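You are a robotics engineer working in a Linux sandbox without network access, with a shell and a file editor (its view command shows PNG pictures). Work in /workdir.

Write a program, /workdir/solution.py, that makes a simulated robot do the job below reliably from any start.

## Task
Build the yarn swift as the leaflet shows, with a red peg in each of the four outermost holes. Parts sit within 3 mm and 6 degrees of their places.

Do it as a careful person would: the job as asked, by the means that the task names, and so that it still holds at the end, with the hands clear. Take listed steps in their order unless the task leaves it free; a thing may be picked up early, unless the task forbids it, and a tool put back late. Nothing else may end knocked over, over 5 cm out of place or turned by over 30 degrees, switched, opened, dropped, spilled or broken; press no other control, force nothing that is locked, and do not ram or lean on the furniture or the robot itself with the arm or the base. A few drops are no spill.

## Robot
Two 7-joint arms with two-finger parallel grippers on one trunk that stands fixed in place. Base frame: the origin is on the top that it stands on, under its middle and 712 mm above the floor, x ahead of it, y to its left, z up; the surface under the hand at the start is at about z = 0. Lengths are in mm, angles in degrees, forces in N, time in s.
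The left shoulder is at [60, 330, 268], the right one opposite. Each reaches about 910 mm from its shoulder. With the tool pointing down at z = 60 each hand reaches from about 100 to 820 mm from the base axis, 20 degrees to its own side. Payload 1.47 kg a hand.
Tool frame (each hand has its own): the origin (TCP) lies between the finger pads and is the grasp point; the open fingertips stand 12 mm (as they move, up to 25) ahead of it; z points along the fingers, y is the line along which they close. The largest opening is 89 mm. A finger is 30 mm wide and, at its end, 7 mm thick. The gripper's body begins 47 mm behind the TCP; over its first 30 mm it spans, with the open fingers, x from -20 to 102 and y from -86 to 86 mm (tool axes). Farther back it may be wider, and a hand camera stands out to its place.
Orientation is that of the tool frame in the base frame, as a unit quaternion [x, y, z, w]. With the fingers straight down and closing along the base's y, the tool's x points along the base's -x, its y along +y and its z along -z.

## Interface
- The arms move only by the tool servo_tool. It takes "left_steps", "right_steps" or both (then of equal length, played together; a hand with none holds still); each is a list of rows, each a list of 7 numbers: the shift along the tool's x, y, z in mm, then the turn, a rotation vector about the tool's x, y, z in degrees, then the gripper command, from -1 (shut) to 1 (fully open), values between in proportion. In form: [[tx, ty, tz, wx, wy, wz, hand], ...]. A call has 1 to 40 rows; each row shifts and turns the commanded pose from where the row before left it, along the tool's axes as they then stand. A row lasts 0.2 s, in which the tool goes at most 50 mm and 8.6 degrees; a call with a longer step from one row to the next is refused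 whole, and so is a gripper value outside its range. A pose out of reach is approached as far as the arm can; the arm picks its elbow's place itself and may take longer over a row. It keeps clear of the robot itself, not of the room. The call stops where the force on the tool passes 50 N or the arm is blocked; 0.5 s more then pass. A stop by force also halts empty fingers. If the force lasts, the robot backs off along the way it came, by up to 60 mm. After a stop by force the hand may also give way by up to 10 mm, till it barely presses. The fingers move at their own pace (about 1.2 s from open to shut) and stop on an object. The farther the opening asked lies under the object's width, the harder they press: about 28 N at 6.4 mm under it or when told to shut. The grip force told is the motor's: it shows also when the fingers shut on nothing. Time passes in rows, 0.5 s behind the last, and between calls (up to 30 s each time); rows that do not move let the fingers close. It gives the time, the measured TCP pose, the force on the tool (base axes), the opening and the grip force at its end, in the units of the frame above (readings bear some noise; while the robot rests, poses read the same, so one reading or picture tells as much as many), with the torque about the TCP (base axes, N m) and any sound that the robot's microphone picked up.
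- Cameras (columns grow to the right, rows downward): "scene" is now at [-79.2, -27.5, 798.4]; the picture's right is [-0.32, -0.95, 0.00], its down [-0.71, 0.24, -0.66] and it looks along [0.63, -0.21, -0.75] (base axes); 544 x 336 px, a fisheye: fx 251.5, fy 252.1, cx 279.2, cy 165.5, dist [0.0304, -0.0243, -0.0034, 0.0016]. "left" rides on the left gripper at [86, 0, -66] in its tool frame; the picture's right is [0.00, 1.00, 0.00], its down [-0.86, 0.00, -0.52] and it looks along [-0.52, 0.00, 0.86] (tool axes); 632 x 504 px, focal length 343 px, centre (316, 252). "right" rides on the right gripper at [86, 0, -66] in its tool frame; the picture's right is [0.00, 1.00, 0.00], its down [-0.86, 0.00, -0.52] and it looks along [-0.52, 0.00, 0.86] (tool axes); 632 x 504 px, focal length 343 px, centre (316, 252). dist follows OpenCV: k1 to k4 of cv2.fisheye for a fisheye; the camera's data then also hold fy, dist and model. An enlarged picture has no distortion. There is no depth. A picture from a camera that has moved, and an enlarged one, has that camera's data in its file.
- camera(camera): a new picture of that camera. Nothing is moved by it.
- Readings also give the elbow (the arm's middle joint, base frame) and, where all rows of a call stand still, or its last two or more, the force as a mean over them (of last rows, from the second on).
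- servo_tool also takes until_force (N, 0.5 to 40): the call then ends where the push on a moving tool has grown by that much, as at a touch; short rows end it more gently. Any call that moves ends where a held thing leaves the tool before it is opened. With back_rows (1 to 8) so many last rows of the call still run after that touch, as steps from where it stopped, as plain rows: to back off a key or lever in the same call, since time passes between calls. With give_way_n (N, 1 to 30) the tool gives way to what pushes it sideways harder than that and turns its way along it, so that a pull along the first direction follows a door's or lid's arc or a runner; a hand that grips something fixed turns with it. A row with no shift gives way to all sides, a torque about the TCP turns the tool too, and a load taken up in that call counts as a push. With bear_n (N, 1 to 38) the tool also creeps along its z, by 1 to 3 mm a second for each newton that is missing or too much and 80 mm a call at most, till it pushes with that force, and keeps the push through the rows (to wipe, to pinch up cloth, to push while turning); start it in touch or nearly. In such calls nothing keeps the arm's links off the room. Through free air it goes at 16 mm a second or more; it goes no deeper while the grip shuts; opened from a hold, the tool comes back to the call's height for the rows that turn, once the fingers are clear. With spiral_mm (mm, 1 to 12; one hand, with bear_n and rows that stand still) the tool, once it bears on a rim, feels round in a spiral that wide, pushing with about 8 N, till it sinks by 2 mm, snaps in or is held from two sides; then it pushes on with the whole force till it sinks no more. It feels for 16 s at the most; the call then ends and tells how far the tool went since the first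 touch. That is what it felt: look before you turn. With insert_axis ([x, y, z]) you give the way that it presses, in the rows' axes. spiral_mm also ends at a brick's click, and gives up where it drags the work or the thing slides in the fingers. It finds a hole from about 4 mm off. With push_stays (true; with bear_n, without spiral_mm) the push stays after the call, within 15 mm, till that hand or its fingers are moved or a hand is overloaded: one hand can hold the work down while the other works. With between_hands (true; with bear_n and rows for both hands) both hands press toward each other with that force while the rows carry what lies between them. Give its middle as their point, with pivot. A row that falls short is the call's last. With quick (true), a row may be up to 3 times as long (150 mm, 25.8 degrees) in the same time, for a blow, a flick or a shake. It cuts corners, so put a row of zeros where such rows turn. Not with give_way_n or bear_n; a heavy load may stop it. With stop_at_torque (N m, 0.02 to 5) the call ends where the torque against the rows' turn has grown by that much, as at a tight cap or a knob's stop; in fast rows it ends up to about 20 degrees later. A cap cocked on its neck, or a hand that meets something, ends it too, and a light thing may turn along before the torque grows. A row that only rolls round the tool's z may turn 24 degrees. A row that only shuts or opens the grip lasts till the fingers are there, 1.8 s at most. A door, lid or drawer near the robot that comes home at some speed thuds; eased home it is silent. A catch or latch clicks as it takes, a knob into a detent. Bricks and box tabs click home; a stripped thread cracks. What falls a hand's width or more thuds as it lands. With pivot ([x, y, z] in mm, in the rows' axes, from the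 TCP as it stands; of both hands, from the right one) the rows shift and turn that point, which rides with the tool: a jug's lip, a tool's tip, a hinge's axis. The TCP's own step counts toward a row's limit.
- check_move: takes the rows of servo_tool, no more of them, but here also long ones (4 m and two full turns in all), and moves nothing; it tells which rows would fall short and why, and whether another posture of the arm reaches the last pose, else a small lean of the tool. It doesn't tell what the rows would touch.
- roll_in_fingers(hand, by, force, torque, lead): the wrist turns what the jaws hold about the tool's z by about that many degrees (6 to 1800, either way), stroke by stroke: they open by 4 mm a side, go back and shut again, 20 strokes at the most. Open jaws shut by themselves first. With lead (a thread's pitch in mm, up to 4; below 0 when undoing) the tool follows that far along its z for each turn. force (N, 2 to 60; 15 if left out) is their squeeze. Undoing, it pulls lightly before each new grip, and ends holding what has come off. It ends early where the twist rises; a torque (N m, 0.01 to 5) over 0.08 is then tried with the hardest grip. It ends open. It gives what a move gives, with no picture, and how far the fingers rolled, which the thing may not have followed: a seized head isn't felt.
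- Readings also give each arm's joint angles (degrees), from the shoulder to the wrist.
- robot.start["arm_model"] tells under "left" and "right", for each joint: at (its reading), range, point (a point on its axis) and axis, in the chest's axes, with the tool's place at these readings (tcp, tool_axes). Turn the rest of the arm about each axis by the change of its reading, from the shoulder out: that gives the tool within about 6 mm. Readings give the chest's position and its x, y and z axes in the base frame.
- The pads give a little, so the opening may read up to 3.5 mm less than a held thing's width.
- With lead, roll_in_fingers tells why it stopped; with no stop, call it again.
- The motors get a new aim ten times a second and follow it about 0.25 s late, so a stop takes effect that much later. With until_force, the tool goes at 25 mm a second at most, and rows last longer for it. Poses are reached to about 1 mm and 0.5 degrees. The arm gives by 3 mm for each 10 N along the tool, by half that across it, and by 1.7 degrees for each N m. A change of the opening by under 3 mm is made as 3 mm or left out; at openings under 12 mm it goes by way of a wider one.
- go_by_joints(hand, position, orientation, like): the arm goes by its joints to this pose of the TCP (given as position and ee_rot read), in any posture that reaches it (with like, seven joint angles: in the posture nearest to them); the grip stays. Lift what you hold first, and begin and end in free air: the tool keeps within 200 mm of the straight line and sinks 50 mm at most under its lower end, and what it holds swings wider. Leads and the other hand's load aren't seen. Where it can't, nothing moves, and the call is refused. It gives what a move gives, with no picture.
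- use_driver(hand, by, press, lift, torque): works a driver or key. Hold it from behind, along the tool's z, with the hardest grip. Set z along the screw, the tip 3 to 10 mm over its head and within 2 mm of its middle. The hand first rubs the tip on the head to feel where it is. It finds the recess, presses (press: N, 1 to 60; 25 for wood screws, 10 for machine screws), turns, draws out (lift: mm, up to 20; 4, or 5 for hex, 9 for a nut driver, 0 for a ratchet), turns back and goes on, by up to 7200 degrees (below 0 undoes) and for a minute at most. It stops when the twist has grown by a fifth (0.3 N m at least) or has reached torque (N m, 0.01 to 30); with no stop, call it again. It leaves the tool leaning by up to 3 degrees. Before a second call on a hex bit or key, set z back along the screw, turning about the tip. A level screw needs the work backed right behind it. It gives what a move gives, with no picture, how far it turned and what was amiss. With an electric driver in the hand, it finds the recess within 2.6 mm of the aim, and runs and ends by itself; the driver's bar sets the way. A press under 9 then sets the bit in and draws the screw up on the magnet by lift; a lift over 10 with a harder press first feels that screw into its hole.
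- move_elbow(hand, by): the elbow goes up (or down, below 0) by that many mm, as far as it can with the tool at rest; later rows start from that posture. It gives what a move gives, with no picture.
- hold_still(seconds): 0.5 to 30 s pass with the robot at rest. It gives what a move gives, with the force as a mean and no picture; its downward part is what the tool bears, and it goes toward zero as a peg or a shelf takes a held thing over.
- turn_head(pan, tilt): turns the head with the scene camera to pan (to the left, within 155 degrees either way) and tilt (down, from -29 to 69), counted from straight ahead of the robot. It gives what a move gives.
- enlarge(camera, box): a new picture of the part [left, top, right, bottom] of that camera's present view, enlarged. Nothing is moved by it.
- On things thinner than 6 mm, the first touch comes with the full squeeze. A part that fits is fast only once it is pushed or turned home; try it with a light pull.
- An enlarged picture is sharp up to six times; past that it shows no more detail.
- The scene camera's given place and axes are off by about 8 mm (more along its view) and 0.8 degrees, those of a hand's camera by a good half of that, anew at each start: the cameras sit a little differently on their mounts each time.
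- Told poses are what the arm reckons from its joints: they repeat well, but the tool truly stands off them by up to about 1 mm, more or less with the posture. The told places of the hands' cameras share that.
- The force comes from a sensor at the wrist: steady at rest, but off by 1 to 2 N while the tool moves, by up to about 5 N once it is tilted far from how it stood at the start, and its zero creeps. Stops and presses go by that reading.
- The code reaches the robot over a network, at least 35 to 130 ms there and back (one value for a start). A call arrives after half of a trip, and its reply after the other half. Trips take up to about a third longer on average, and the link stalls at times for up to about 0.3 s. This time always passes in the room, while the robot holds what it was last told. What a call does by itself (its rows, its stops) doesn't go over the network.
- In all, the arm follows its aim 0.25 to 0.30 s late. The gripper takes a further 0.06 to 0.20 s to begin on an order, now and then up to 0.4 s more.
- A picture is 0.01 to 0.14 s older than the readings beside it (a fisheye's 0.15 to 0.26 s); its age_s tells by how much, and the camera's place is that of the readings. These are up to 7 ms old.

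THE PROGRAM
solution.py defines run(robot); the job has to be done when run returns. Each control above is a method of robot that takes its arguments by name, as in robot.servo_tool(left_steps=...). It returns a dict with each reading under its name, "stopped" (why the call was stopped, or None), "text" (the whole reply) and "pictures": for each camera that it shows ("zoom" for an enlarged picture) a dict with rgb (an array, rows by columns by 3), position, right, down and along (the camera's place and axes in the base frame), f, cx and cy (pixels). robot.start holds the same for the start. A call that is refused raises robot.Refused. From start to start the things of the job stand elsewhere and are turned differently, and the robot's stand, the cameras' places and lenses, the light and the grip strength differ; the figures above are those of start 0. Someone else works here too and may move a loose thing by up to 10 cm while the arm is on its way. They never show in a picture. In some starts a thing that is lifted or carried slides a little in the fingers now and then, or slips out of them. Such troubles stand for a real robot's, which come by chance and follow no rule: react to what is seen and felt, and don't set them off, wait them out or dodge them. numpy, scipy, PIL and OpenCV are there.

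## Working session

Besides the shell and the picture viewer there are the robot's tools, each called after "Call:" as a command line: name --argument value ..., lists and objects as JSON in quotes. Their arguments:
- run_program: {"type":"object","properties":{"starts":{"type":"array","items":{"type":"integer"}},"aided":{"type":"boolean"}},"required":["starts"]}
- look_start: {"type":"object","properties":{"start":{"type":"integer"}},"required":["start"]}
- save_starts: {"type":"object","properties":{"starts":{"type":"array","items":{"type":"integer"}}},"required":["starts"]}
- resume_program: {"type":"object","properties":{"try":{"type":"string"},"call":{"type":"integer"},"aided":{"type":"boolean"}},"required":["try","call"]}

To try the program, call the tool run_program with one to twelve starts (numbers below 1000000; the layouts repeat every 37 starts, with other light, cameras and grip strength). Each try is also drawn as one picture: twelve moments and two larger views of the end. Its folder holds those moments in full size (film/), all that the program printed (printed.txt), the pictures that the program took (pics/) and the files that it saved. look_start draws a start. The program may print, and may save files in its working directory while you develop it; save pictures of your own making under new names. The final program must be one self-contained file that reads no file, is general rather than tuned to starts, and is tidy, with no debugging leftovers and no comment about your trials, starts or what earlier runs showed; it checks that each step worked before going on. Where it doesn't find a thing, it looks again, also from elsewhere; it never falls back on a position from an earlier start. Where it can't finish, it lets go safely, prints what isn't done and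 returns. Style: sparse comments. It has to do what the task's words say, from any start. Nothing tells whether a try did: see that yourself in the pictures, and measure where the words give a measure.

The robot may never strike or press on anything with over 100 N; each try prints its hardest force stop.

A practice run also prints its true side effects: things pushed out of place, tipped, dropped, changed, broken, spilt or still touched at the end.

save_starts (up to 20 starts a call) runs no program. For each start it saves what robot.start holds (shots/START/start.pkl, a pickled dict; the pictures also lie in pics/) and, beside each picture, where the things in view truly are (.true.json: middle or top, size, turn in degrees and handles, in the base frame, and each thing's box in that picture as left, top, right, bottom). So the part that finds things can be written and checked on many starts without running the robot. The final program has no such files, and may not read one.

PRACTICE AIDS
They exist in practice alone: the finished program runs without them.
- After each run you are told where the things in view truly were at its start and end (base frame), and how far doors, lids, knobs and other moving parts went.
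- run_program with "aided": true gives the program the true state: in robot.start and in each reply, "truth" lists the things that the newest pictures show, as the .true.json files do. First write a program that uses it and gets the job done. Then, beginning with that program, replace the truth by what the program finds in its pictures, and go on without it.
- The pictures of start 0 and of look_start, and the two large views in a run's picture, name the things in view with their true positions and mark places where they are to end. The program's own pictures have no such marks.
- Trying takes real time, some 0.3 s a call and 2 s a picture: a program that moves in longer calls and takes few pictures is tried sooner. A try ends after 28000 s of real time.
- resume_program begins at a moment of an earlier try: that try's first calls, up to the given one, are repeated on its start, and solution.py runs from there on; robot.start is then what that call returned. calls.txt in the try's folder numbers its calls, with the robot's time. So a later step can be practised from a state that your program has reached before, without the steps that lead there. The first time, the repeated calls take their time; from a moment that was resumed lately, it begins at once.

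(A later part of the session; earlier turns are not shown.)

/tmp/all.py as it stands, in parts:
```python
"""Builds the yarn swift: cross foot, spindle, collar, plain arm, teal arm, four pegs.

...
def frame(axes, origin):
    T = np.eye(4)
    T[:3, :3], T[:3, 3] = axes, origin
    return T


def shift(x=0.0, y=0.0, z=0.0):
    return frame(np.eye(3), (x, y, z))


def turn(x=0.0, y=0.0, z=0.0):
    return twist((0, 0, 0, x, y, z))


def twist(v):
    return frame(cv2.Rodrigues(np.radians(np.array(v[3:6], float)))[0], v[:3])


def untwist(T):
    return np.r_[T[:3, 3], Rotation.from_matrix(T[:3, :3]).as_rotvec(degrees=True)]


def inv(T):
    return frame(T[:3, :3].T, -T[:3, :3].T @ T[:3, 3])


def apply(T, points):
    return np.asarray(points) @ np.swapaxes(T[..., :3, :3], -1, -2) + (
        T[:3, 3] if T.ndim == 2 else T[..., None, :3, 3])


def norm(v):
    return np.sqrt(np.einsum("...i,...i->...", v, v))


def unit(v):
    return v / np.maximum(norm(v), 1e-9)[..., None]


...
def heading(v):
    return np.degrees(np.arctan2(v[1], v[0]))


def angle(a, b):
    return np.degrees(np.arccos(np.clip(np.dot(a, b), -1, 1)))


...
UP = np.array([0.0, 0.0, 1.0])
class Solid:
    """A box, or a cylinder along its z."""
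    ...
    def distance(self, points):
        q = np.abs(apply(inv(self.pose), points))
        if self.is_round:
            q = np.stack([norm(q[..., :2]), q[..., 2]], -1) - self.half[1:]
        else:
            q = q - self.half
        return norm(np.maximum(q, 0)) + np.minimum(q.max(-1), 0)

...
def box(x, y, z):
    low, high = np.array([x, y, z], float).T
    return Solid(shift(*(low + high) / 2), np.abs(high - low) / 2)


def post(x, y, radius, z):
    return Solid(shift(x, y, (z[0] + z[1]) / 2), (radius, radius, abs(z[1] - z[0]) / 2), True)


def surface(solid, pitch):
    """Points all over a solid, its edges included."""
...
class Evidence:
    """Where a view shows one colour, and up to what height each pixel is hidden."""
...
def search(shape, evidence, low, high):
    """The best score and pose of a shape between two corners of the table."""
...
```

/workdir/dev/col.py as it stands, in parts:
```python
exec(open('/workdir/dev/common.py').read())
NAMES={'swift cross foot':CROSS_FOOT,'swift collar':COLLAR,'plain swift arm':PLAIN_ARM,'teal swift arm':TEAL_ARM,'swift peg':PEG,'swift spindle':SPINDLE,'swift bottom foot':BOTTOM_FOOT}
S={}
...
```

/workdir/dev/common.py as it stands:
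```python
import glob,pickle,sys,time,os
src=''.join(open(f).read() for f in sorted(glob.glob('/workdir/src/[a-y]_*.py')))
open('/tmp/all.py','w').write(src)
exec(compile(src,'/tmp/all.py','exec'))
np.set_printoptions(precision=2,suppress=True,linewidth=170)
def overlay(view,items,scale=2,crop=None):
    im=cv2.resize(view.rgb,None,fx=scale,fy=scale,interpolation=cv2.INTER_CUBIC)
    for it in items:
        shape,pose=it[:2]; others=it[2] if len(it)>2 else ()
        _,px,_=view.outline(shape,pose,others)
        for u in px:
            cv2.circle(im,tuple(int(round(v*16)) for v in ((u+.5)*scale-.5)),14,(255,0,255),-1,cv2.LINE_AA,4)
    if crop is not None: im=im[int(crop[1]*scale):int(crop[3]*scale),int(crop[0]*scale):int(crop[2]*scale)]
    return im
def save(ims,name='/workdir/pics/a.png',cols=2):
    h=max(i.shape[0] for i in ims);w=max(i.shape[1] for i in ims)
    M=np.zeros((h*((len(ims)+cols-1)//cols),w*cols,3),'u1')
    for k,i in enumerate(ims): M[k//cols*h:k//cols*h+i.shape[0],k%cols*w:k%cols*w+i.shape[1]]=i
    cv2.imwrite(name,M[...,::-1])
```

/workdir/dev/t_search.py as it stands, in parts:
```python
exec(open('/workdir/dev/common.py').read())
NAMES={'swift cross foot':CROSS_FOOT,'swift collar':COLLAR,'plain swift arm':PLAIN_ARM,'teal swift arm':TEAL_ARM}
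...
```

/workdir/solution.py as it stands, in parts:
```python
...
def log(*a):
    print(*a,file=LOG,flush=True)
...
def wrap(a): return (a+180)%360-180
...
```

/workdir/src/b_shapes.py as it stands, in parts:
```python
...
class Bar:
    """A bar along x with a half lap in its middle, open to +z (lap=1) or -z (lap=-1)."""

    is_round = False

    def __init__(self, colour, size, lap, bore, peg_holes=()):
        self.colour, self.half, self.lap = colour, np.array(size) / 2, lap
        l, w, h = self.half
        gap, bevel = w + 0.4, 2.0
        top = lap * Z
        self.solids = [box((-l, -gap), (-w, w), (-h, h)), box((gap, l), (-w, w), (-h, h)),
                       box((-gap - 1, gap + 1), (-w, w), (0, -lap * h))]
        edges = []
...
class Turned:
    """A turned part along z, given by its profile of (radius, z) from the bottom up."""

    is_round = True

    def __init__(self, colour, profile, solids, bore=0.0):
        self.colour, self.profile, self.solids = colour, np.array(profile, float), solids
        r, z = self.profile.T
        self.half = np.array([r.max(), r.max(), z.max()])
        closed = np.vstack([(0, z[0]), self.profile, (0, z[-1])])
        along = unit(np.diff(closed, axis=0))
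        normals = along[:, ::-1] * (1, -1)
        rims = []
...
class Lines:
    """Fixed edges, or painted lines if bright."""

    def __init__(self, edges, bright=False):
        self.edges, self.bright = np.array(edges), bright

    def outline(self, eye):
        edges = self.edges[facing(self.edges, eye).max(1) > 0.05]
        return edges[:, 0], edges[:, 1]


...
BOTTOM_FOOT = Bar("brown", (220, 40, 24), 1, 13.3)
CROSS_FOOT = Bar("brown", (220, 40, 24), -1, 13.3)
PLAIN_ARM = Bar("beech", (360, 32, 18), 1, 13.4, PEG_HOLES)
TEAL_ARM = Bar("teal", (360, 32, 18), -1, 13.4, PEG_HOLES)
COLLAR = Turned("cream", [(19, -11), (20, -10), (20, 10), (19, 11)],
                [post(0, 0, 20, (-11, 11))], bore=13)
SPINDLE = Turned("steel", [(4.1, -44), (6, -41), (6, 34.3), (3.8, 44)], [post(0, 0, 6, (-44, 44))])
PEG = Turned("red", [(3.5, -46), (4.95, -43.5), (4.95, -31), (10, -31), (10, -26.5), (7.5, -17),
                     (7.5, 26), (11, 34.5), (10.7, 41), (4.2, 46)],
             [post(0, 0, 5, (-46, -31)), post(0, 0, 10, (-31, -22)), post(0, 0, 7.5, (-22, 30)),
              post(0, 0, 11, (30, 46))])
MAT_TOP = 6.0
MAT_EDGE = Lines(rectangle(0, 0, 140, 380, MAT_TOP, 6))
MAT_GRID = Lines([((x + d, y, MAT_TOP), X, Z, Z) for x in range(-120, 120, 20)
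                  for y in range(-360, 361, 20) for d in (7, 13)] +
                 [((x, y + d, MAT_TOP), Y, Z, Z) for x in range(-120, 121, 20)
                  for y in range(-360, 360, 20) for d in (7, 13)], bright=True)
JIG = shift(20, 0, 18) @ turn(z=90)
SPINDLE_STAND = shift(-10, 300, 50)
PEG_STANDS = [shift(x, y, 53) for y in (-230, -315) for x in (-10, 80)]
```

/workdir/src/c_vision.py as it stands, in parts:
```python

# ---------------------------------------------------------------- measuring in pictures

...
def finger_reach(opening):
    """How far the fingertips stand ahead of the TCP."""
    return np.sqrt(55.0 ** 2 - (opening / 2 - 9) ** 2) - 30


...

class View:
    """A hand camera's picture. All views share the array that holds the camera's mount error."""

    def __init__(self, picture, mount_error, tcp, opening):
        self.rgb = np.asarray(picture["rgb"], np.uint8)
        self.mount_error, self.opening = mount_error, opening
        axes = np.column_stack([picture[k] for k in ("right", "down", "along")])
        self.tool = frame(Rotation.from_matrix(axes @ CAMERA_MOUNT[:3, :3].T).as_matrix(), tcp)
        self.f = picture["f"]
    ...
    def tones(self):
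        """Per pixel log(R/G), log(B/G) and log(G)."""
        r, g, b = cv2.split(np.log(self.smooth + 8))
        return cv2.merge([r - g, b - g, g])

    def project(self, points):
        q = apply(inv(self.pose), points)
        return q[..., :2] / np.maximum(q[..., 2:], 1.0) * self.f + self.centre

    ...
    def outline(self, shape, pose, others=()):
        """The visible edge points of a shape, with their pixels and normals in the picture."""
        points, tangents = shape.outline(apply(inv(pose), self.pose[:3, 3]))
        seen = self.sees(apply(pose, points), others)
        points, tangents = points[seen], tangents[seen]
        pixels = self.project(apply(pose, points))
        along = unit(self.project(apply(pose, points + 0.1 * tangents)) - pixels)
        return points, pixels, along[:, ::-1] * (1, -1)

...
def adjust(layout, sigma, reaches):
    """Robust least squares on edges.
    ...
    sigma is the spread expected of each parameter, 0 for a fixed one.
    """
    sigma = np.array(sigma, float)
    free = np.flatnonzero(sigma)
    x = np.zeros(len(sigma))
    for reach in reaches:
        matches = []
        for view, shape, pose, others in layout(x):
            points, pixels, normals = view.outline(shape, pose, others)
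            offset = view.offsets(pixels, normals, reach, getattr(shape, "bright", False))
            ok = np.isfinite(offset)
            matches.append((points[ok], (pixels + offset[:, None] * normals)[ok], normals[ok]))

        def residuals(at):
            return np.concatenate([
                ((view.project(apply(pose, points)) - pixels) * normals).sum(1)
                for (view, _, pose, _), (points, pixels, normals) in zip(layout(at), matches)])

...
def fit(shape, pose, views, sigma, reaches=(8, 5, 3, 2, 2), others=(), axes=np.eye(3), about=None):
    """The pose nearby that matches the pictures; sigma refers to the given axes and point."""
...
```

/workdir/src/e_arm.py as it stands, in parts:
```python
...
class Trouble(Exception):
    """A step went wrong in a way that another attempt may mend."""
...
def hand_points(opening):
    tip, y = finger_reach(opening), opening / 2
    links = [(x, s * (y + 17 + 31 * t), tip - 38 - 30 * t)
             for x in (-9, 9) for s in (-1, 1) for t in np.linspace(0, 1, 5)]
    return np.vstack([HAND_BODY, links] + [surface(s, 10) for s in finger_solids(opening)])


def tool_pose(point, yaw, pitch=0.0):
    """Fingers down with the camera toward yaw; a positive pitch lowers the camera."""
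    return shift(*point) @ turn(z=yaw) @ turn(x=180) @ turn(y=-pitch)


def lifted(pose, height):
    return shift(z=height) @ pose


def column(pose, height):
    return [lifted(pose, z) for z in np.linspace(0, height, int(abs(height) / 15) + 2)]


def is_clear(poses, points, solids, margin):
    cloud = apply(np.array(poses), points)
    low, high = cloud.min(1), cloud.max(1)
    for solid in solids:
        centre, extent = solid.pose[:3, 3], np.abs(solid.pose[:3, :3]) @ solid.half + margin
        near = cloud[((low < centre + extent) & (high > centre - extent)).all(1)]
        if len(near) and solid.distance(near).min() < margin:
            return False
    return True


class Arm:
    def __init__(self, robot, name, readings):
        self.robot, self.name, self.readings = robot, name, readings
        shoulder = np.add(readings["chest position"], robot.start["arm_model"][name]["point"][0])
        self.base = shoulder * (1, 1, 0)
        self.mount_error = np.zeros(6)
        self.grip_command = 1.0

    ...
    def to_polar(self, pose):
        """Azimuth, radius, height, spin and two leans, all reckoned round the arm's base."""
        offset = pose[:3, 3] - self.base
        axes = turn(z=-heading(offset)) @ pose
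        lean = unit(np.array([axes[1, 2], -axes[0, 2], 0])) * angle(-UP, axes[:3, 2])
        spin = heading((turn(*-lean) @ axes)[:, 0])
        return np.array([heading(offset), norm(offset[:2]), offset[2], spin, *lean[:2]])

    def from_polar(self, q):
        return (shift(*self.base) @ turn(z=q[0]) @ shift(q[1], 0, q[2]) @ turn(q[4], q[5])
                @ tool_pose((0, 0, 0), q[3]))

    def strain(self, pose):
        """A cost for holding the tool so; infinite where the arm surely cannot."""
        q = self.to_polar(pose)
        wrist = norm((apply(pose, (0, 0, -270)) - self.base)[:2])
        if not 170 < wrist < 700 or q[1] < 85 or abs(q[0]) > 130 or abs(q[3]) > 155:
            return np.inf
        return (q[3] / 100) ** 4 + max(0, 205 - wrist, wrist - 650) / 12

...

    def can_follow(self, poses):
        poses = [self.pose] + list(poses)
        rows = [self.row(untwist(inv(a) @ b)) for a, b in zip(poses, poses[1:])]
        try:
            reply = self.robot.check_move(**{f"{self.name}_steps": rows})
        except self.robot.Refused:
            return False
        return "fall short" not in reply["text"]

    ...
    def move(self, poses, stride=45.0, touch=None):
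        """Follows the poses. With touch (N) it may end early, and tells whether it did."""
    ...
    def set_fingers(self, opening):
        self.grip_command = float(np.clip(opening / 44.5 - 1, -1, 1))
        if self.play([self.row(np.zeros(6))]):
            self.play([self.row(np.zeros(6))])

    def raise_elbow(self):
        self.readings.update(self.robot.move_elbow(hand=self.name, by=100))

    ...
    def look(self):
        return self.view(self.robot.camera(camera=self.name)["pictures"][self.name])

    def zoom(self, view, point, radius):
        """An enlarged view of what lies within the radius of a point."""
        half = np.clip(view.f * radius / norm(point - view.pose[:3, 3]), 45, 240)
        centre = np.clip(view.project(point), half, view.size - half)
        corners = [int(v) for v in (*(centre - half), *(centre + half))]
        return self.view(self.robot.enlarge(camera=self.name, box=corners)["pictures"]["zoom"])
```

```bash
cd /workdir && cat >> src/c_vision.py <<'EOF'


def support(shape, pose, views, others=()):
    """The share of a shape's visible edges that the pictures bear out, lengthwise and across."""
    hits, counts = np.zeros(2), np.zeros(2)
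    for view in views:
        points, pixels, normals, lengthwise = view.outline(shape, pose, others)
        slack = 0.6 + 0.3 * view.f / norm(pose[:3, 3] - view.pose[:3, 3])
        offsets = view.offsets(pixels, normals, 3 * slack, shape.bright)
        hits += np.bincount(lengthwise, np.abs(offsets) < slack, 2)
        counts += np.bincount(lengthwise, minlength=2)
    return float(np.sqrt(np.prod(hits / (counts + 5))))
EOF
python - <<'EOF'
s=open('/workdir/src/c_vision.py').read()
s=s.replace('''        """The visible edge points of a shape, with their pixels and normals in the picture."""''','''        """A shape's visible edge points, their pixels, their normals, and which run lengthwise."""''')
s=s.replace("return points, pixels, along[:, ::-1] * (1, -1)","return points, pixels, along[:, ::-1] * (1, -1), np.abs(tangents @ shape.axis) > 0.99")
s=s.replace('''points, pixels, normals = view.outline(shape, pose, others)
            offset = view.offsets(pixels, normals, reach, getattr(shape, "bright", False))''','''points, pixels, normals, _ = view.outline(shape, pose, others)
            offset = view.offsets(pixels, normals, reach, shape.bright)''')
open('/workdir/src/c_vision.py','w').write(s)
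s=open('/workdir/src/b_shapes.py').read()
s=s.replace("    is_round = False\n","    is_round, bright, axis = False, False, X\n").replace("    is_round = True\n","    is_round, bright, axis = True, False, Z\n")
s=s.replace('''    """Fixed edges, or painted lines if bright."""
''','''    """Fixed edges, or painted lines if bright."""

    axis = X
''')
open('/workdir/src/b_shapes.py','w').write(s)
s=open('/workdir/dev/common.py').read()
s=s.replace("_,px,_=view.outline","_,px,_,_=view.outline")
s=s.replace("np.set_printoptions","def note(*a): print(*a)\nnp.set_printoptions")
open('/workdir/dev/common.py','w').write(s)
EOF
cat > src/f_bench.py <<'EOF'


# ---------------------------------------------------------------- the bench

class Part:
    def __init__(self, name, shape, stand=None):
        self.name, self.shape, self.stand, self.pose = name, shape, stand, stand

    @property
    def solids(self):
        return [] if self.pose is None else [s.moved(self.pose) for s in self.shape.solids]

    @property
    def centre(self):
        return self.pose[:3, 3]


def is_green(tones):
    return (tones[..., 0] < -0.13) & (tones[..., 1] < -0.05) & (tones[..., 1] > -0.4)


def table_grid(pitch):
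    x, y = np.meshgrid(np.arange(0, 520, pitch), np.arange(-1000, 1000, pitch))
    return np.stack([x, y, np.full(x.shape, MAT_TOP)], -1)


def largest_patch(mask):
    mask = cv2.morphologyEx(mask.astype(np.uint8), cv2.MORPH_OPEN, np.ones((3, 3)))
    count, labels = cv2.connectedComponents(cv2.dilate(mask, np.ones((15, 15))))
    return (labels == np.bincount(labels.ravel(), mask.ravel(), count).argmax()) & (mask > 0)


def mat_from_head(robot):
    """Roughly where the green mat lies."""
    grid = table_grid(5)
    for pan in (0, -35, 35):
        robot.turn_head(pan=pan, tilt=62)
        robot.hold_still(seconds=0.5)
        picture = robot.camera(camera="scene")["pictures"]["scene"]
        axes = np.array([picture[k] for k in ("right", "down", "along")])
        rays = (grid - picture["position"]) @ axes.T
        off_axis = np.arctan2(norm(rays[..., :2]), rays[..., 2])[..., None]
        pixels = unit(rays[..., :2]) * off_axis * picture["f"] + (picture["cx"], picture["cy"])
        rgb = cv2.blur(np.asarray(picture["rgb"], np.float32), (3, 3))
        mat = largest_patch(is_green(log_tones(cv2.remap(rgb, np.float32(pixels), None,
                                                         cv2.INTER_LINEAR))))
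        if mat.sum() > 800:
            return grid[mat]
    raise Trouble("the green mat is not in sight")


def mat_in_views(views):
    """The pose of the green patch, and whether it has the mat's size."""
    grid = table_grid(3)
    green = np.zeros(grid.shape[:2], bool)
    for view in views:
        green |= is_green(cv2.remap(view.tones, np.float32(view.project(grid)), None,
                                    cv2.INTER_NEAREST))
    points = grid[largest_patch(green)][:, :2]
    if len(points) < 1000:
        raise Trouble("the hand camera does not see the green mat")
    corners = cv2.boxPoints(cv2.minAreaRect(np.float32(points)))
    short, long = sorted(corners[1:3] - corners[:2], key=norm)
    pose = shift(*corners.mean(0)) @ turn(z=wrap(heading(short), 180))
    note('mat', untwist(pose), norm(short), norm(long))  #D
    return pose, abs(norm(short) - 280) < 30 and abs(norm(long) - 760) < 30


class Bench:
    """What is known of the things on the table, and the means to look at them and move there."""

    def __init__(self, robot):
        self.robot, self.arm, self.held = robot, None, None
        self.parts, self.stands = [], []

    def start(self):
        readings = dict(self.robot.start)
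        arms = [Arm(self.robot, name, readings) for name in ("left", "right")]
        patch = mat_from_head(self.robot)
        side = np.sign(patch[:, 1].mean())
        self.arm, self.idle = arms if side > 0 else arms[::-1]
        inner_end = side * np.percentile(side * patch[:, 1], 0.5)
        self.board = shift(np.percentile(patch[:, 0], (2, 98)).mean(), inner_end + side * 380)
        note('head', self.board[:3, 3])  #D
        self.park_idle_arm(-side)
        self.furnish()
        self.arm.move([lifted(self.arm.pose, max(0, 330 - self.arm.pose[2, 3]))])
        for _ in range(3):
            views = self.survey()
            self.board, is_whole = mat_in_views(views)
            self.furnish()
            if is_whole and self.calibrate(views):
                break
        else:
            raise Trouble("the board could not be measured")
        tones = np.vstack([view.tones[is_green(view.tones)] for view in views])
        self.tint = np.median(tones, 0)
        return views

    def park_idle_arm(self, side):
        idle = self.idle
        y = side * max(abs(idle.base[1]), side * self.board[1, 3] + 650)
        spot = np.array([340.0, y, 330.0])
        away = idle.to_polar(idle.pose)
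        away[1], away[2] = min(away[1], 480), max(away[2], 300)
        away = idle.from_polar(away)
        idle.move([away] + idle.sweep(away, tool_pose(spot, heading(spot - idle.base)))[::2])

    def furnish(self):
        """The things that stay put: table and mat, stands, leaflet, walls, the robot itself."""
        def on_board(solids):
            return [solid.moved(self.board) for solid in solids]

        self.ground = [box((-1500, 1500), (-1500, 1500), (-200, 0))]
        self.ground += on_board([box((-140, 140), (-380, 380), (-100, MAT_TOP))])
        self.stands = on_board(
            [Solid(shift(*stand[:2, 3], 14), (12, 12, 8)) for stand in PEG_STANDS] +
            [Solid(shift(*SPINDLE_STAND[:2, 3], 17), (13, 13, 11))] +
            [box((-6, 46), (s * 98, s * 117), (6, 16)) for s in (-1, 1)])
        self.fixtures = on_board([Solid(shift(149) @ turn(y=36) @ shift(8, 0, 165), (8, 212, 165))])
        self.fixtures += [post(-15, 0, 50, (0, 90)), post(-25, 0, 50, (90, 800))]
        for arm in (self.arm, self.idle):
            self.fixtures += [post(*arm.base[:2], 63, (0, 12)), post(*arm.base[:2], 47, (0, 330))]
        self.keep_out = on_board([box((270, 600), (-1500, 1500), (170, 900)),
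                                  box((370, 600), (-1500, 1500), (0, 900)),
                                  box((240, 600), (-212, 212), (0, 120)),
                                  box((-600, 600), (890, 1200), (0, 900))])
        if self.idle.pose[2, 3] < 400:
            self.keep_out.append(box((-300, 105), (-90, 90), (-500, 15)).moved(self.idle.pose))

    def things(self, *but):
        return self.stands + [s for part in self.parts if part not in but for s in part.solids]

    def hiding(self, *but):
        return self.things(*but) + self.fixtures

    def obstacles(self, *but):
        return self.things(*but) + self.fixtures + self.keep_out

    def route(self, start, end, points, solids, floor=0.0):
        """Up, round the arm's base and down again, no higher than leaves room."""
        lowest = max(start[2, 3], floor)
        for margin, rise in itertools.product((22, 10), (0, 20, 45, 75, 110, 160, 220)):
            a = lifted(start, lowest + rise - start[2, 3])
            b = lifted(end, max(0, lowest + rise - end[2, 3]))
            ends = column(start, a[2, 3] - start[2, 3])[1:] + column(end, b[2, 3] - end[2, 3])
            if not is_clear(ends, points, solids, 1.0):
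                continue
            for bulge, lag in itertools.product((0, 70, -60), (0, 40, -40)):
                sweep = self.arm.sweep(a, b, bulge, lag)
                steps = np.arange(len(sweep))
                margins = np.minimum(margin, 2 + 5 * np.minimum(steps, steps[::-1]))
                if ((bulge == lag == 0 or np.isfinite(max(map(self.arm.strain, sweep[1:-1]))))
                        and is_clear(sweep, points, solids + self.ground, margins)):
                    return sweep[::2] + [end]
        return None

    def free_route(self, end, opening):
        start = self.arm.pose
        floor = 200 if norm(start[:2, 3] - end[:2, 3]) > 60 else 0
        return self.route(start, end, hand_points(opening), self.obstacles(), floor)

    def go(self, end):
        """Takes the empty hand to a pose; tells whether there was a way."""
        if not np.isfinite(self.arm.strain(end)):
            return False
        path = self.free_route(end, self.arm.opening)
        if not path or not self.arm.can_follow(path):
            note('no way', untwist(end), bool(path))  #D
            return False
        self.arm.move(path)
        return True

    def survey(self, x=115, yaw=0):
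        """Views of the whole board from above."""
        spots = [apply(self.board, (x, y, 330)) for y in (-330, -110, 110, 330)]
        if self.arm.pose[1, 3] > self.board[1, 3]:
            spots.reverse()
        self.arm.set_fingers(89)
        return [self.arm.look() for spot in spots if self.go(tool_pose(spot, yaw))]

    def calibrate(self, views):
        """Finds the camera's mount error and the board from the mat's outline and grid."""
        views, error = list(views), self.arm.mount_error
        for y, spin in ((60, 110), (0, 0), (-60, -110)):
            spot = apply(self.board, (40, y, 200))
            if self.go(tool_pose(spot, heading(spot - self.arm.base) + spin)):
                if not spin:
                    self.arm.raise_elbow()
                views.append(self.arm.look())
        outline = [(MAT_EDGE, np.eye(4)), (BOTTOM_FOOT, JIG)] + [(PEG, p) for p in PEG_STANDS]

        def refine(guess, shapes, reaches):
            def layout(x):
                error[:] = (guess + x)[:6]
                board = self.board @ twist((guess + x)[6:])
                return [(view, shape, board @ at, ()) for view in views for shape, at in shapes]
            return guess + adjust(layout, (5, 5, 8, 1, 1, 1, 8, 8, 0, 0, 0, 2), reaches)

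        for depth in (0, 10, -10, 20, -20):
            x = refine(depth * np.eye(12)[2], outline, (14, 10, 7, 5, 3, 2))
            x = refine(x, [(MAT_GRID, np.eye(4))], (3, 2, 1.5))
            board = self.board @ twist(x[6:])
            note('cal', x, untwist(board), [support(s, board, views) for s in (MAT_EDGE, MAT_GRID)])  #D
            if min(support(shape, board, views) for shape in (MAT_EDGE, MAT_GRID)) > 0.3:
                self.board = board
                self.furnish()
                return True
        return False

    def evidence(self, part, views):
        twins = [s for other in self.parts
                 if other is not part and other.shape.colour == part.shape.colour
                 for s in other.solids]
        return [Evidence(view, part.shape.colour, self.tint, self.things(part),
                         self.fixtures + twins) for view in views]

    def track(self, part, views):
        """Measures a part again near where it was; tells whether it is still there."""
        if part.pose is None:
            return False
        shape, others = part.shape, self.hiding(part)
        slender = shape in (PEG, SPINDLE) and part.pose[2, 2] > 0.99
        sigma = (2, 2, 0, 0, 0, 0) if slender else (3, 3, 1, 1, 1, 0 if shape.is_round else 2)
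        pose = fit(shape, part.pose, views, sigma, others=others, axes=part.pose[:3, :3])
        share = support(shape, pose, views, others)
        note('track', part.name, [v.id for v in views], '%.2f' % share, moved(part.pose, pose), truth(part, pose))  #D
        if share > 0.45:
            part.pose = pose
        return share > 0.45

    def find(self, part, views):
        """Searches the views for a part, however it lies."""
        y = self.board[1, 3]
        score, pose = search(part.shape, self.evidence(part, views), (-60, y - 650), (600, y + 650))
        part.pose = pose
        note('find', part.name, '%.2f' % score)  #D
        if not self.track(part, views):
            part.pose = None
        return part.pose is not None

    def take_stock(self, views=None):
        views = views or self.survey()
        lost = [part for part in self.parts if not self.track(part, views)]
        for part in lost:
            part.pose = None
        for part in lost:
            self.find(part, views)
EOF
cat > src/g_job.py <<'EOF'


# ---------------------------------------------------------------- handling

def grips(part):
    """Ways to hold a part as it lies: cost, tool pose and the width between the fingers."""
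    shape, axes = part.shape, part.pose[:3, :3]
    leans = (0, 15, 30, -15, -30)

    def pinch(origin, along, yaw, pitch, width, depth):
        corner = np.clip(pitch / 3, -15, 15)
        rise = (15 - abs(corner)) * abs(np.sin(np.radians(pitch)))
        return (origin @ tool_pose((along, 0, rise - depth), yaw, pitch)
                @ shift(-corner, 0, -finger_reach(width)))

    if shape.is_round and abs(axes[2, 2]) > 0.7:
        origin = part.pose @ turn(x=0 if axes[2, 2] > 0 else 180)
        width = 2 * shape.half[0]
        for yaw, pitch in itertools.product(range(0, 360, 15), leans):
            if shape is COLLAR:
                yield abs(pitch) / 8, pinch(origin, 0, yaw, pitch, width, 7), width
            else:
                yield abs(pitch) / 8, origin @ tool_pose((0, 0, 33), yaw, pitch), width
        return
    if shape.is_round:
        along, across = axes[:, 2], unit(np.cross(UP, axes[:, 2]))
        width, height = 15 if shape is PEG else 2 * shape.half[0], shape.half[0]
        spots = {PEG: (2,), SPINDLE: (10, 22), COLLAR: (0,)}[shape]
        leans = (45, -45, 0)
    else:
        k = 1 if abs(axes[2, 1]) < abs(axes[2, 2]) else 2
        along, across = axes[:, 0], axes[:, k] * np.sign(np.cross(axes[:, 0], axes[:, k])[2])
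        width, height = 2 * shape.half[k], shape.half[3 - k]
        spots = [s * (shape.half[1] + d) for s in (-1, 1) for d in (23, 40, 60)]
    origin = frame(np.column_stack([along, across, np.cross(along, across)]), part.centre)
    for spot, yaw, pitch, gap in itertools.product(spots, (0, 180), leans, (2.5, 6)):
        if gap < height:
            yield (abs(pitch) / 8 + abs(spot) / 8 + gap / 2,
                   pinch(origin, spot, yaw, pitch, width, height - gap), width)


def alike(shape, pose):
    """The poses in which a shape looks the same."""
    flips = (0, 180) if shape is COLLAR else (0,)
    return [pose @ turn(z=spin) @ turn(x=flip)
            for spin in range(0, 360, 15 if shape.is_round else 180) for flip in flips]


def level(pose):
    return shift(*pose[:3, 3]) @ turn(z=heading(pose[:, 0]))


class Seat:
    """Where a part belongs: on which other part, how placed on it, and how far it slides in."""

    def __init__(self, name, shape, base, offset, depth):
        self.name, self.shape, self.base, self.offset, self.depth = name, shape, base, offset, depth

    @property
    def pose(self):
        return self.offset if self.base is None else level(self.base.pose) @ self.offset

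    def holds(self, part, slack=2.5):
        if part.shape is not self.shape or part.pose is None:
            return False
        off = inv(self.pose) @ part.pose
        upright = abs(off[2, 2]) if self.shape is COLLAR else off[2, 2]
        return (norm(off[:3, 3]) < slack and upright > np.cos(np.radians(2 * slack))
                and (self.shape.is_round or abs(wrap(heading(off[:, 0]), 180)) < 2 * slack))


class Job(Bench):
    def plan(self, part, seats):
        """A grip and a seat such that the arm can take the part and put it there."""
        arm, solids = self.arm, self.obstacles(part)
        body = np.vstack([surface(solid, 12) for solid in part.shape.solids])
        options = []
        for cost, pick, width in grips(part):
            cost += arm.strain(pick)
            if not np.isfinite(cost) or not is_clear([pick], hand_points(width), self.ground, 1.0):
                continue
            room = next((i for i, (spare, margin) in enumerate(ROOM) if is_clear(
                column(pick, 60), hand_points(width + spare), solids, margin)), None)
            if room is None:
                continue
            grip, spin = inv(part.pose) @ pick, arm.to_polar(pick)[3]
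            behind = not part.shape.is_round and inv(grip)[0, 3] < 0
            for rank, seat in enumerate(seats):
                for goal in alike(part.shape, seat.pose):
                    put = goal @ grip
                    if angle(put[:3, 2], -UP) < (33 if seat.base else 50):
                        total = (cost + 1.5 * room + 4 * behind + rank / 2 + arm.strain(put)
                                 + abs(arm.to_polar(put)[3] - spin) / 150)
                        options.append((total, pick, put, width, ROOM[room][0], seat, goal))
        options.sort(key=lambda option: option[0])
        tried = 0
        for total, pick, put, width, spare, seat, goal in options:
            if not np.isfinite(total) or tried > 40:
                break
            if not is_clear(column(put, seat.depth + HOVER), hand_points(width + 12),
                            solids + self.ground, 1.0):
                continue
            tried += 1
            load = np.vstack([hand_points(width), apply(inv(pick) @ part.pose, body)])
            lift = next((z for z in range(0, 120, 5)
                         if is_clear([lifted(part.pose, z)], body, self.things(part) + self.ground, 2)), 10) + 25
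            approach = self.free_route(lifted(pick, 80), width + spare)
            carry = approach and self.route(lifted(pick, lift), lifted(put, seat.depth + HOVER),
                                            load, solids)
            if carry and arm.can_follow(approach, [pick], carry, [put]):
                note('plan', part.name, '%.1f' % total, tried, spare, lift, arm.to_polar(pick), arm.to_polar(put), 'z', carry[0][2, 3])  #D
                seat = Seat(seat.name, seat.shape, seat.base, seat.offset @ inv(seat.pose) @ goal, seat.depth)
                return inv(part.pose) @ pick, width, spare, lift, seat
        note('no plan', part.name, len(options), tried)  #D
        return None

    def close_look(self, point, radius):
        view = self.arm.look()
        return [view, self.arm.zoom(view, point, radius)]

    def take(self, part, grip, width, spare, lift):
        arm = self.arm
        arm.set_fingers(width + spare)
        if not self.go(lifted(part.pose @ grip, 80)):
            raise Trouble(f"there is no way to the {part.name}")
        for height in (40, 0):
            if not self.track(part, [arm.look()]):
                raise Trouble(f"the {part.name} has moved")
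            if arm.move([lifted(part.pose @ grip, height + 38), lifted(part.pose @ grip, height)],
                        stride=5, touch=6):
                raise Trouble(f"the fingers met something above the {part.name}")
        arm.set_fingers(0)
        note('shut', arm.opening, width, moved(part.pose @ grip, arm.pose))  #D
        if not width - 4 < arm.opening < width + 2:
            raise Trouble(f"the fingers missed the {part.name}")
        self.held, self.in_hand = part, inv(arm.pose) @ part.pose
        self.in_hand[1, 3] = 0
        arm.move([lifted(arm.pose, lift)], stride=10)

    def measure_held(self, views):
        part, tool = self.held, self.arm.pose
        guess = tool @ self.in_hand
        axes = guess[:3, :3]
        sigma = (3, 3, 3, 3, 3, 0 if part.shape.is_round else 1)
        others = self.hiding(part)
        part.pose = fit(part.shape, guess, views, sigma, (12, 8, 5, 3, 2, 2), others, axes)
        share = support(part.shape, part.pose, views, others)
        note('held', part.name, [v.id for v in views], '%.2f' % share, moved(self.in_hand, inv(tool) @ part.pose), truth(part, part.pose))  #D
        self.in_hand = inv(tool) @ part.pose

    def carry(self, seat):
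        part, arm = self.held, self.arm
        self.measure_held([arm.look()])
        body = np.vstack([surface(solid, 12) for solid in part.shape.solids])
        load = np.vstack([hand_points(arm.opening), apply(self.in_hand, body)])
        end = lifted(seat.pose, seat.depth + HOVER) @ inv(self.in_hand)
        path = self.route(arm.pose, end, load, self.obstacles(part))
        if not path:
            raise Trouble(f"there is no way for the {part.name}")
        arm.move(path, stride=30)

    def align(self, seat):
        part, arm = self.held, self.arm
        for turn_number in range(5):
            mouth = seat.pose[:3, 3] + UP * (seat.depth - part.shape.half[2])
            views = self.close_look(mouth + UP * 15, 55)
            self.measure_held(views)
            base = seat.base
            if base:
                before = base.pose
                base.pose = fit(base.shape, level(base.pose), views, (2, 2, 1, 0, 0, 1), others=self.hiding(base))
                note('base', base.name, '%.2f' % support(base.shape, base.pose, views, self.hiding(base)), moved(before, base.pose), truth(base, base.pose))  #D
            goal = lifted(seat.pose, seat.depth + 3)
            tip = -UP * part.shape.half[2]
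            error = apply(goal, tip) - apply(part.pose, tip)
            note('align', error, untwist(goal @ inv(part.pose))[3:])  #D
            if norm(error[:2]) < 0.25 + 0.1 * turn_number and abs(error[2]) < 1.5:
                break
            target = goal @ inv(self.in_hand)
            arm.move([lifted(target, 6), target], stride=3)

    def put(self, seat):
        part, arm = self.held, self.arm
        self.carry(seat)
        self.align(seat)
        drop = part.centre[2] - seat.pose[2, 3] + (-1 if part.shape is PEG else 1)
        end = lifted(arm.pose, -drop)
        stopped = arm.move([end], stride=1.5, touch=5)
        note('lowered', stopped, arm.pose[:3, 3] - end[:3, 3])  #D
        views = self.close_look(seat.pose[:3, 3] - UP * part.shape.half[2] / 2, 55)
        self.measure_held(views)
        base = seat.base
        P = fit(base.shape, base.pose, views, (2, 2, 1, 1, 2, 1), others=self.hiding(base))
        note('base after', moved(base.pose, P), truth(base, P))
        arm.set_fingers(arm.opening + 12)
        self.held = None
        arm.move([lifted(arm.pose, 60)], stride=15)
        part.pose = seat.pose
        self.track(part, [arm.look()])

    def build(self):
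        views = self.start()
        board = self.board
        foot = Part("bottom foot", BOTTOM_FOOT, board @ JIG)
        cross, collar = Part("cross foot", CROSS_FOOT), Part("collar", COLLAR)
        spindle = Part("spindle", SPINDLE, board @ SPINDLE_STAND)
        plain, teal = Part("plain arm", PLAIN_ARM), Part("teal arm", TEAL_ARM)
        pegs = [Part("peg", PEG, board @ stand) for stand in PEG_STANDS]
        self.parts = [foot, cross, spindle, collar, plain, teal] + pegs
        self.seats = [Seat("cross foot", CROSS_FOOT, foot, turn(z=90), 24),
                      Seat("spindle", SPINDLE, cross, shift(z=36), 20),
                      Seat("collar", COLLAR, cross, shift(z=23), 68),
                      Seat("plain arm", PLAIN_ARM, cross, shift(z=43) @ turn(z=-45), 46),
                      Seat("teal arm", TEAL_ARM, plain, turn(z=90), 46)]
        self.seats += [Seat("peg", PEG, bar, shift(x, 0, 40), 15)
                       for bar in (plain, teal) for x in (-165, 165)]
        self.take_stock(views)
        for seat, part in zip(self.seats, self.parts[1:]):
            note('=====', seat.name)  #D
            for attempt in range(3):
                try:
                    *grip, chosen = self.plan(part, [seat])
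                    self.take(part, *grip)
                    self.put(chosen)
                    self.arm.raise_elbow()
                    break
                except Trouble as trouble:
                    note('TROUBLE', trouble)  #D
                    self.held = None
                    self.arm.set_fingers(self.arm.opening + 20)
                    self.arm.move([lifted(self.arm.pose, 100)])
                    self.take_stock()


HOVER = 25
ROOM = ((24, 8), (12, 6), (12, 3), (7, 1.5))
EOF
cat > src/z_run.py <<'EOF'


def run(robot):
    job = Job(robot)
    job.build()
EOF
python - <<'EOF'
s=open('/workdir/src/c_vision.py').read()
s=s.replace('''        """Per pixel log(R/G), log(B/G) and log(G)."""
        r, g, b = cv2.split(np.log(self.smooth + 8))
        return cv2.merge([r - g, b - g, g])
''','''        return log_tones(self.smooth)
''')
s=s.replace('''class View:''','''def log_tones(rgb):
    """Per pixel log(R/G), log(B/G) and log(G)."""
    r, g, b = cv2.split(np.log(rgb + 8))
    return cv2.merge([r - g, b - g, g])


class View:''')
open('/workdir/src/c_vision.py','w').write(s)
s=open('/workdir/src/e_arm.py').read()
s=s.replace('''    cloud = apply(np.array(poses), points)
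    low, high = cloud.min(1), cloud.max(1)
    for solid in solids:
        centre, extent = solid.pose[:3, 3], np.abs(solid.pose[:3, :3]) @ solid.half + margin
        near = cloud[((low < centre + extent) & (high > centre - extent)).all(1)]
        if len(near) and solid.distance(near).min() < margin:
            return False
''','''    """Whether the points keep their margin (one, or one for each pose) from the solids."""
    cloud = apply(np.array(poses), points)
    margin = np.broadcast_to(margin, len(poses))[:, None]
    low, high = cloud.min(1) - margin, cloud.max(1) + margin
    for solid in solids:
        centre, extent = solid.pose[:3, 3], np.abs(solid.pose[:3, :3]) @ solid.half
        near = ((low < centre + extent) & (high > centre - extent)).all(1)
        if near.any() and (solid.distance(cloud[near]) < margin[near]).any():
            return False
''')
s=s.replace('''    def can_follow(self, poses):
        poses = [self.pose] + list(poses)
''','''    def can_follow(self, *paths):
        poses = [self.pose]
        for path in paths:
            poses += path[:-2:len(path) // 16 + 1] + path[-2:]
''')
open('/workdir/src/e_arm.py','w').write(s)
EOF
cat > dev/recorder.py <<'EOF'


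# ================================================================ development only
import pickle, time, traceback
np.set_printoptions(precision=2, suppress=True, linewidth=200)
_LOG = open('log.txt', 'w')
_REC = open('views.pkl', 'wb')
_S = dict(truth={}, n=0, job=None, calls=0, t=0)
_NAMES = {'cross foot': 'swift cross foot', 'collar': 'swift collar', 'plain arm': 'plain swift arm', 'teal arm': 'teal swift arm',
          'peg': 'swift peg', 'spindle': 'swift spindle', 'bottom foot': 'swift bottom foot'}
def note(*a):
    print('[%d %.0f]' % (_S['calls'], _S['t']), *a, file=_LOG, flush=True)
def moved(a, b):
    return np.r_[b[:3, 3] - a[:3, 3], untwist(b @ inv(a))[3:]]
def truth(part, pose):
    c = [t for t in _S['truth'] or [] if t['name'] == _NAMES[part.name]]
    if not c or pose is None: return ''
    t = min(c, key=lambda t: norm(pose[:3, 3] - t['centre']))
    return 'TRUE %s yaw %s tilt %s err %s' % (t['centre'], t['yaw'], t['tilt'], np.round(pose[:3, 3] - t['centre'], 1))
class _Robot:
    def __init__(s, r): s._r = r; s.start = r.start; s.Refused = r.Refused
    def __getattr__(s, name):
        f = getattr(s._r, name)
        def call(**kw):
            _S['calls'] += 1
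            r = f(**kw)
            _S['t'] = r.get('t', _S['t'])
            if name == 'camera': _S['truth'] = r.get('truth')
            if name == 'check_move':
                if 'fall short' in r['text']: note('   .check', r['text'][:150])
            elif r.get('stopped') or r.get('heard') or 'out of reach' in r['text'] and name != 'move_elbow':
                h = _S['job'].arm.name if _S['job'].arm else 'right'
                note('   .%s' % name, r.get('stopped'), r.get('heard', ''), 'OUT OF REACH' * ('out of reach' in r['text']), r.get(h + '_position'), r.get(h + '_contact_force'), r.get(h + '_opening'))
            return r
        return call
_view = Arm.view
def _rec_view(self, picture):
    v = _view(self, picture); v.id = _S['n']; _S['n'] += 1
    j = _S['job']
    pickle.dump(dict(id=v.id, png=cv2.imencode('.png', v.rgb, [cv2.IMWRITE_PNG_COMPRESSION, 1])[1], pic={k: x for k, x in picture.items() if k != 'rgb'},
                     tool=self.pose, opening=self.opening, mount=self.mount_error.copy(), truth=_S['truth'], tint=getattr(j, 'tint', None), board=j.board,
                     parts=[(p.name, p.pose) for p in j.parts], held=j.parts.index(j.held) if j.held else None, in_hand=getattr(j, 'in_hand', None), arm=self.name,
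                     readings={k: x for k, x in self.readings.items() if k not in ('pictures', 'truth', 'text')}), _REC)
    _REC.flush()
    return v
Arm.view = _rec_view
_init = Job.__init__
def _job_init(self, robot):
    _init(self, robot); _S['job'] = self
Job.__init__ = _job_init
_run = run
def run(robot):
    t0, c0 = time.time(), time.process_time()
    try:
        _run(_Robot(robot))
    except Exception:
        note('CRASH', traceback.format_exc()); print('CRASH', traceback.format_exc()[-200:])
    note('real %.0f cpu %.0f pictures %d' % (time.time() - t0, time.process_time() - c0, _S['n']))
EOF
cat > build.py <<'EOF'
import glob,sys,os
src=''.join(open(f).read() for f in sorted(glob.glob('/workdir/src/[a-z]_*.py')))
if 'final' in sys.argv:
    src=''.join(l for l in src.splitlines(True) if not l.rstrip().endswith('#D'))
else:
    for a in sys.argv[1:]: src+=open(a).read()
    src+=open('/workdir/dev/recorder.py').read()
compile(src,'solution.py','exec')
open('/workdir/solution.py','w').write(src); print(len(src.splitlines()),'lines')
EOF
python build.py
```

```text
1302 lines
```

Call:
run_program --starts '[0]' --aided true

```text
start 0: the program ran to its end; ended at 140 s after 92 calls; force stops 0; side effects: none; picture: runs/011_start0/film.png
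truly, at the start (base frame, mm): swift cross foot middle [365.0, -140.0, 18.0], turned -90.0 degrees; swift collar middle [223.0, -325.0, 17.0], turned -18.0 degrees; plain swift arm middle [150.0, -205.0, 15.0], turned -90.0 degrees; teal swift arm middle [150.0, -595.0, 15.0], turned -90.0 degrees; swift peg middle [255.0, -630.0, 53.0], turned -90.0 degrees; swift peg middle [255.0, -715.0, 53.0], turned -90.0 degrees; swift peg middle [345.0, -630.0, 53.0], turned -90.0 degrees; swift peg middle [345.0, -715.0, 53.0], turned -90.0 degrees; jute pouch middle [635.0, -143.0, 310.0], turned -90.0 degrees; sealed crayon case middle [625.0, 87.0, 422.0], turned -90.0 degrees; twine roll middle [624.0, -383.0, 322.0], turned -90.0 degrees; twine roll middle [624.0, -383.0, 246.0], turned -90.0 degrees; paper towel roll middle [590.0, 383.0, 302.0], turned 90.0 degrees; yarn swift leaflet middle [510.0, -400.0, 133.0], turned -90.0 degrees
truly, at the end (base frame, mm): swift cross foot middle [305.0, -400.0, 28.0], turned 180.0 degrees; swift collar middle [223.0, -325.0, 17.0], turned -19.0 degrees; plain swift arm middle [150.0, -205.0, 15.0], turned -90.0 degrees; teal swift arm middle [150.0, -595.0, 15.0], turned -90.0 degrees; swift peg middle [255.0, -630.0, 53.0], turned -90.0 degrees; swift peg middle [255.0, -715.0, 53.0], turned -90.0 degrees; swift peg middle [345.0, -630.0, 53.0], turned -90.0 degrees; swift peg middle [345.0, -715.0, 53.0], turned -90.0 degrees; coloured pencil middle [610.0, -713.0, 308.0], turned -167.0 degrees; coloured pencil middle [610.0, -751.0, 308.0], turned -133.0 degrees; coloured pencil middle [610.0, -770.0, 308.0], turned -146.0 degrees; coloured pencil middle [617.0, -720.0, 307.0], turned 117.0 degrees; coloured pencil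 middle [616.0, -778.0, 307.0], turned -155.0 degrees; coloured pencil middle [623.0, -764.0, 305.0], turned 143.0 degrees; jute pouch middle [635.0, -742.0, 310.0], turned -90.0 degrees; coloured pencil middle [654.0, -733.0, 310.0], turned -10.0 degrees
truly, parts that move: left socket flap turns from 0 (shut) to 95 (open) degrees: -0 at the start, -0 to -0 on the way, -0 at the end
CRASH 4, in run
    job.build()
    ~~~~~~~~~^^
  File "solution.py", line 1225, in build
    *grip, chosen = self.plan(part, [seat])
    ^^^^^^^^^^^^^
TypeError: cannot unpack non-iterable NoneType object
```

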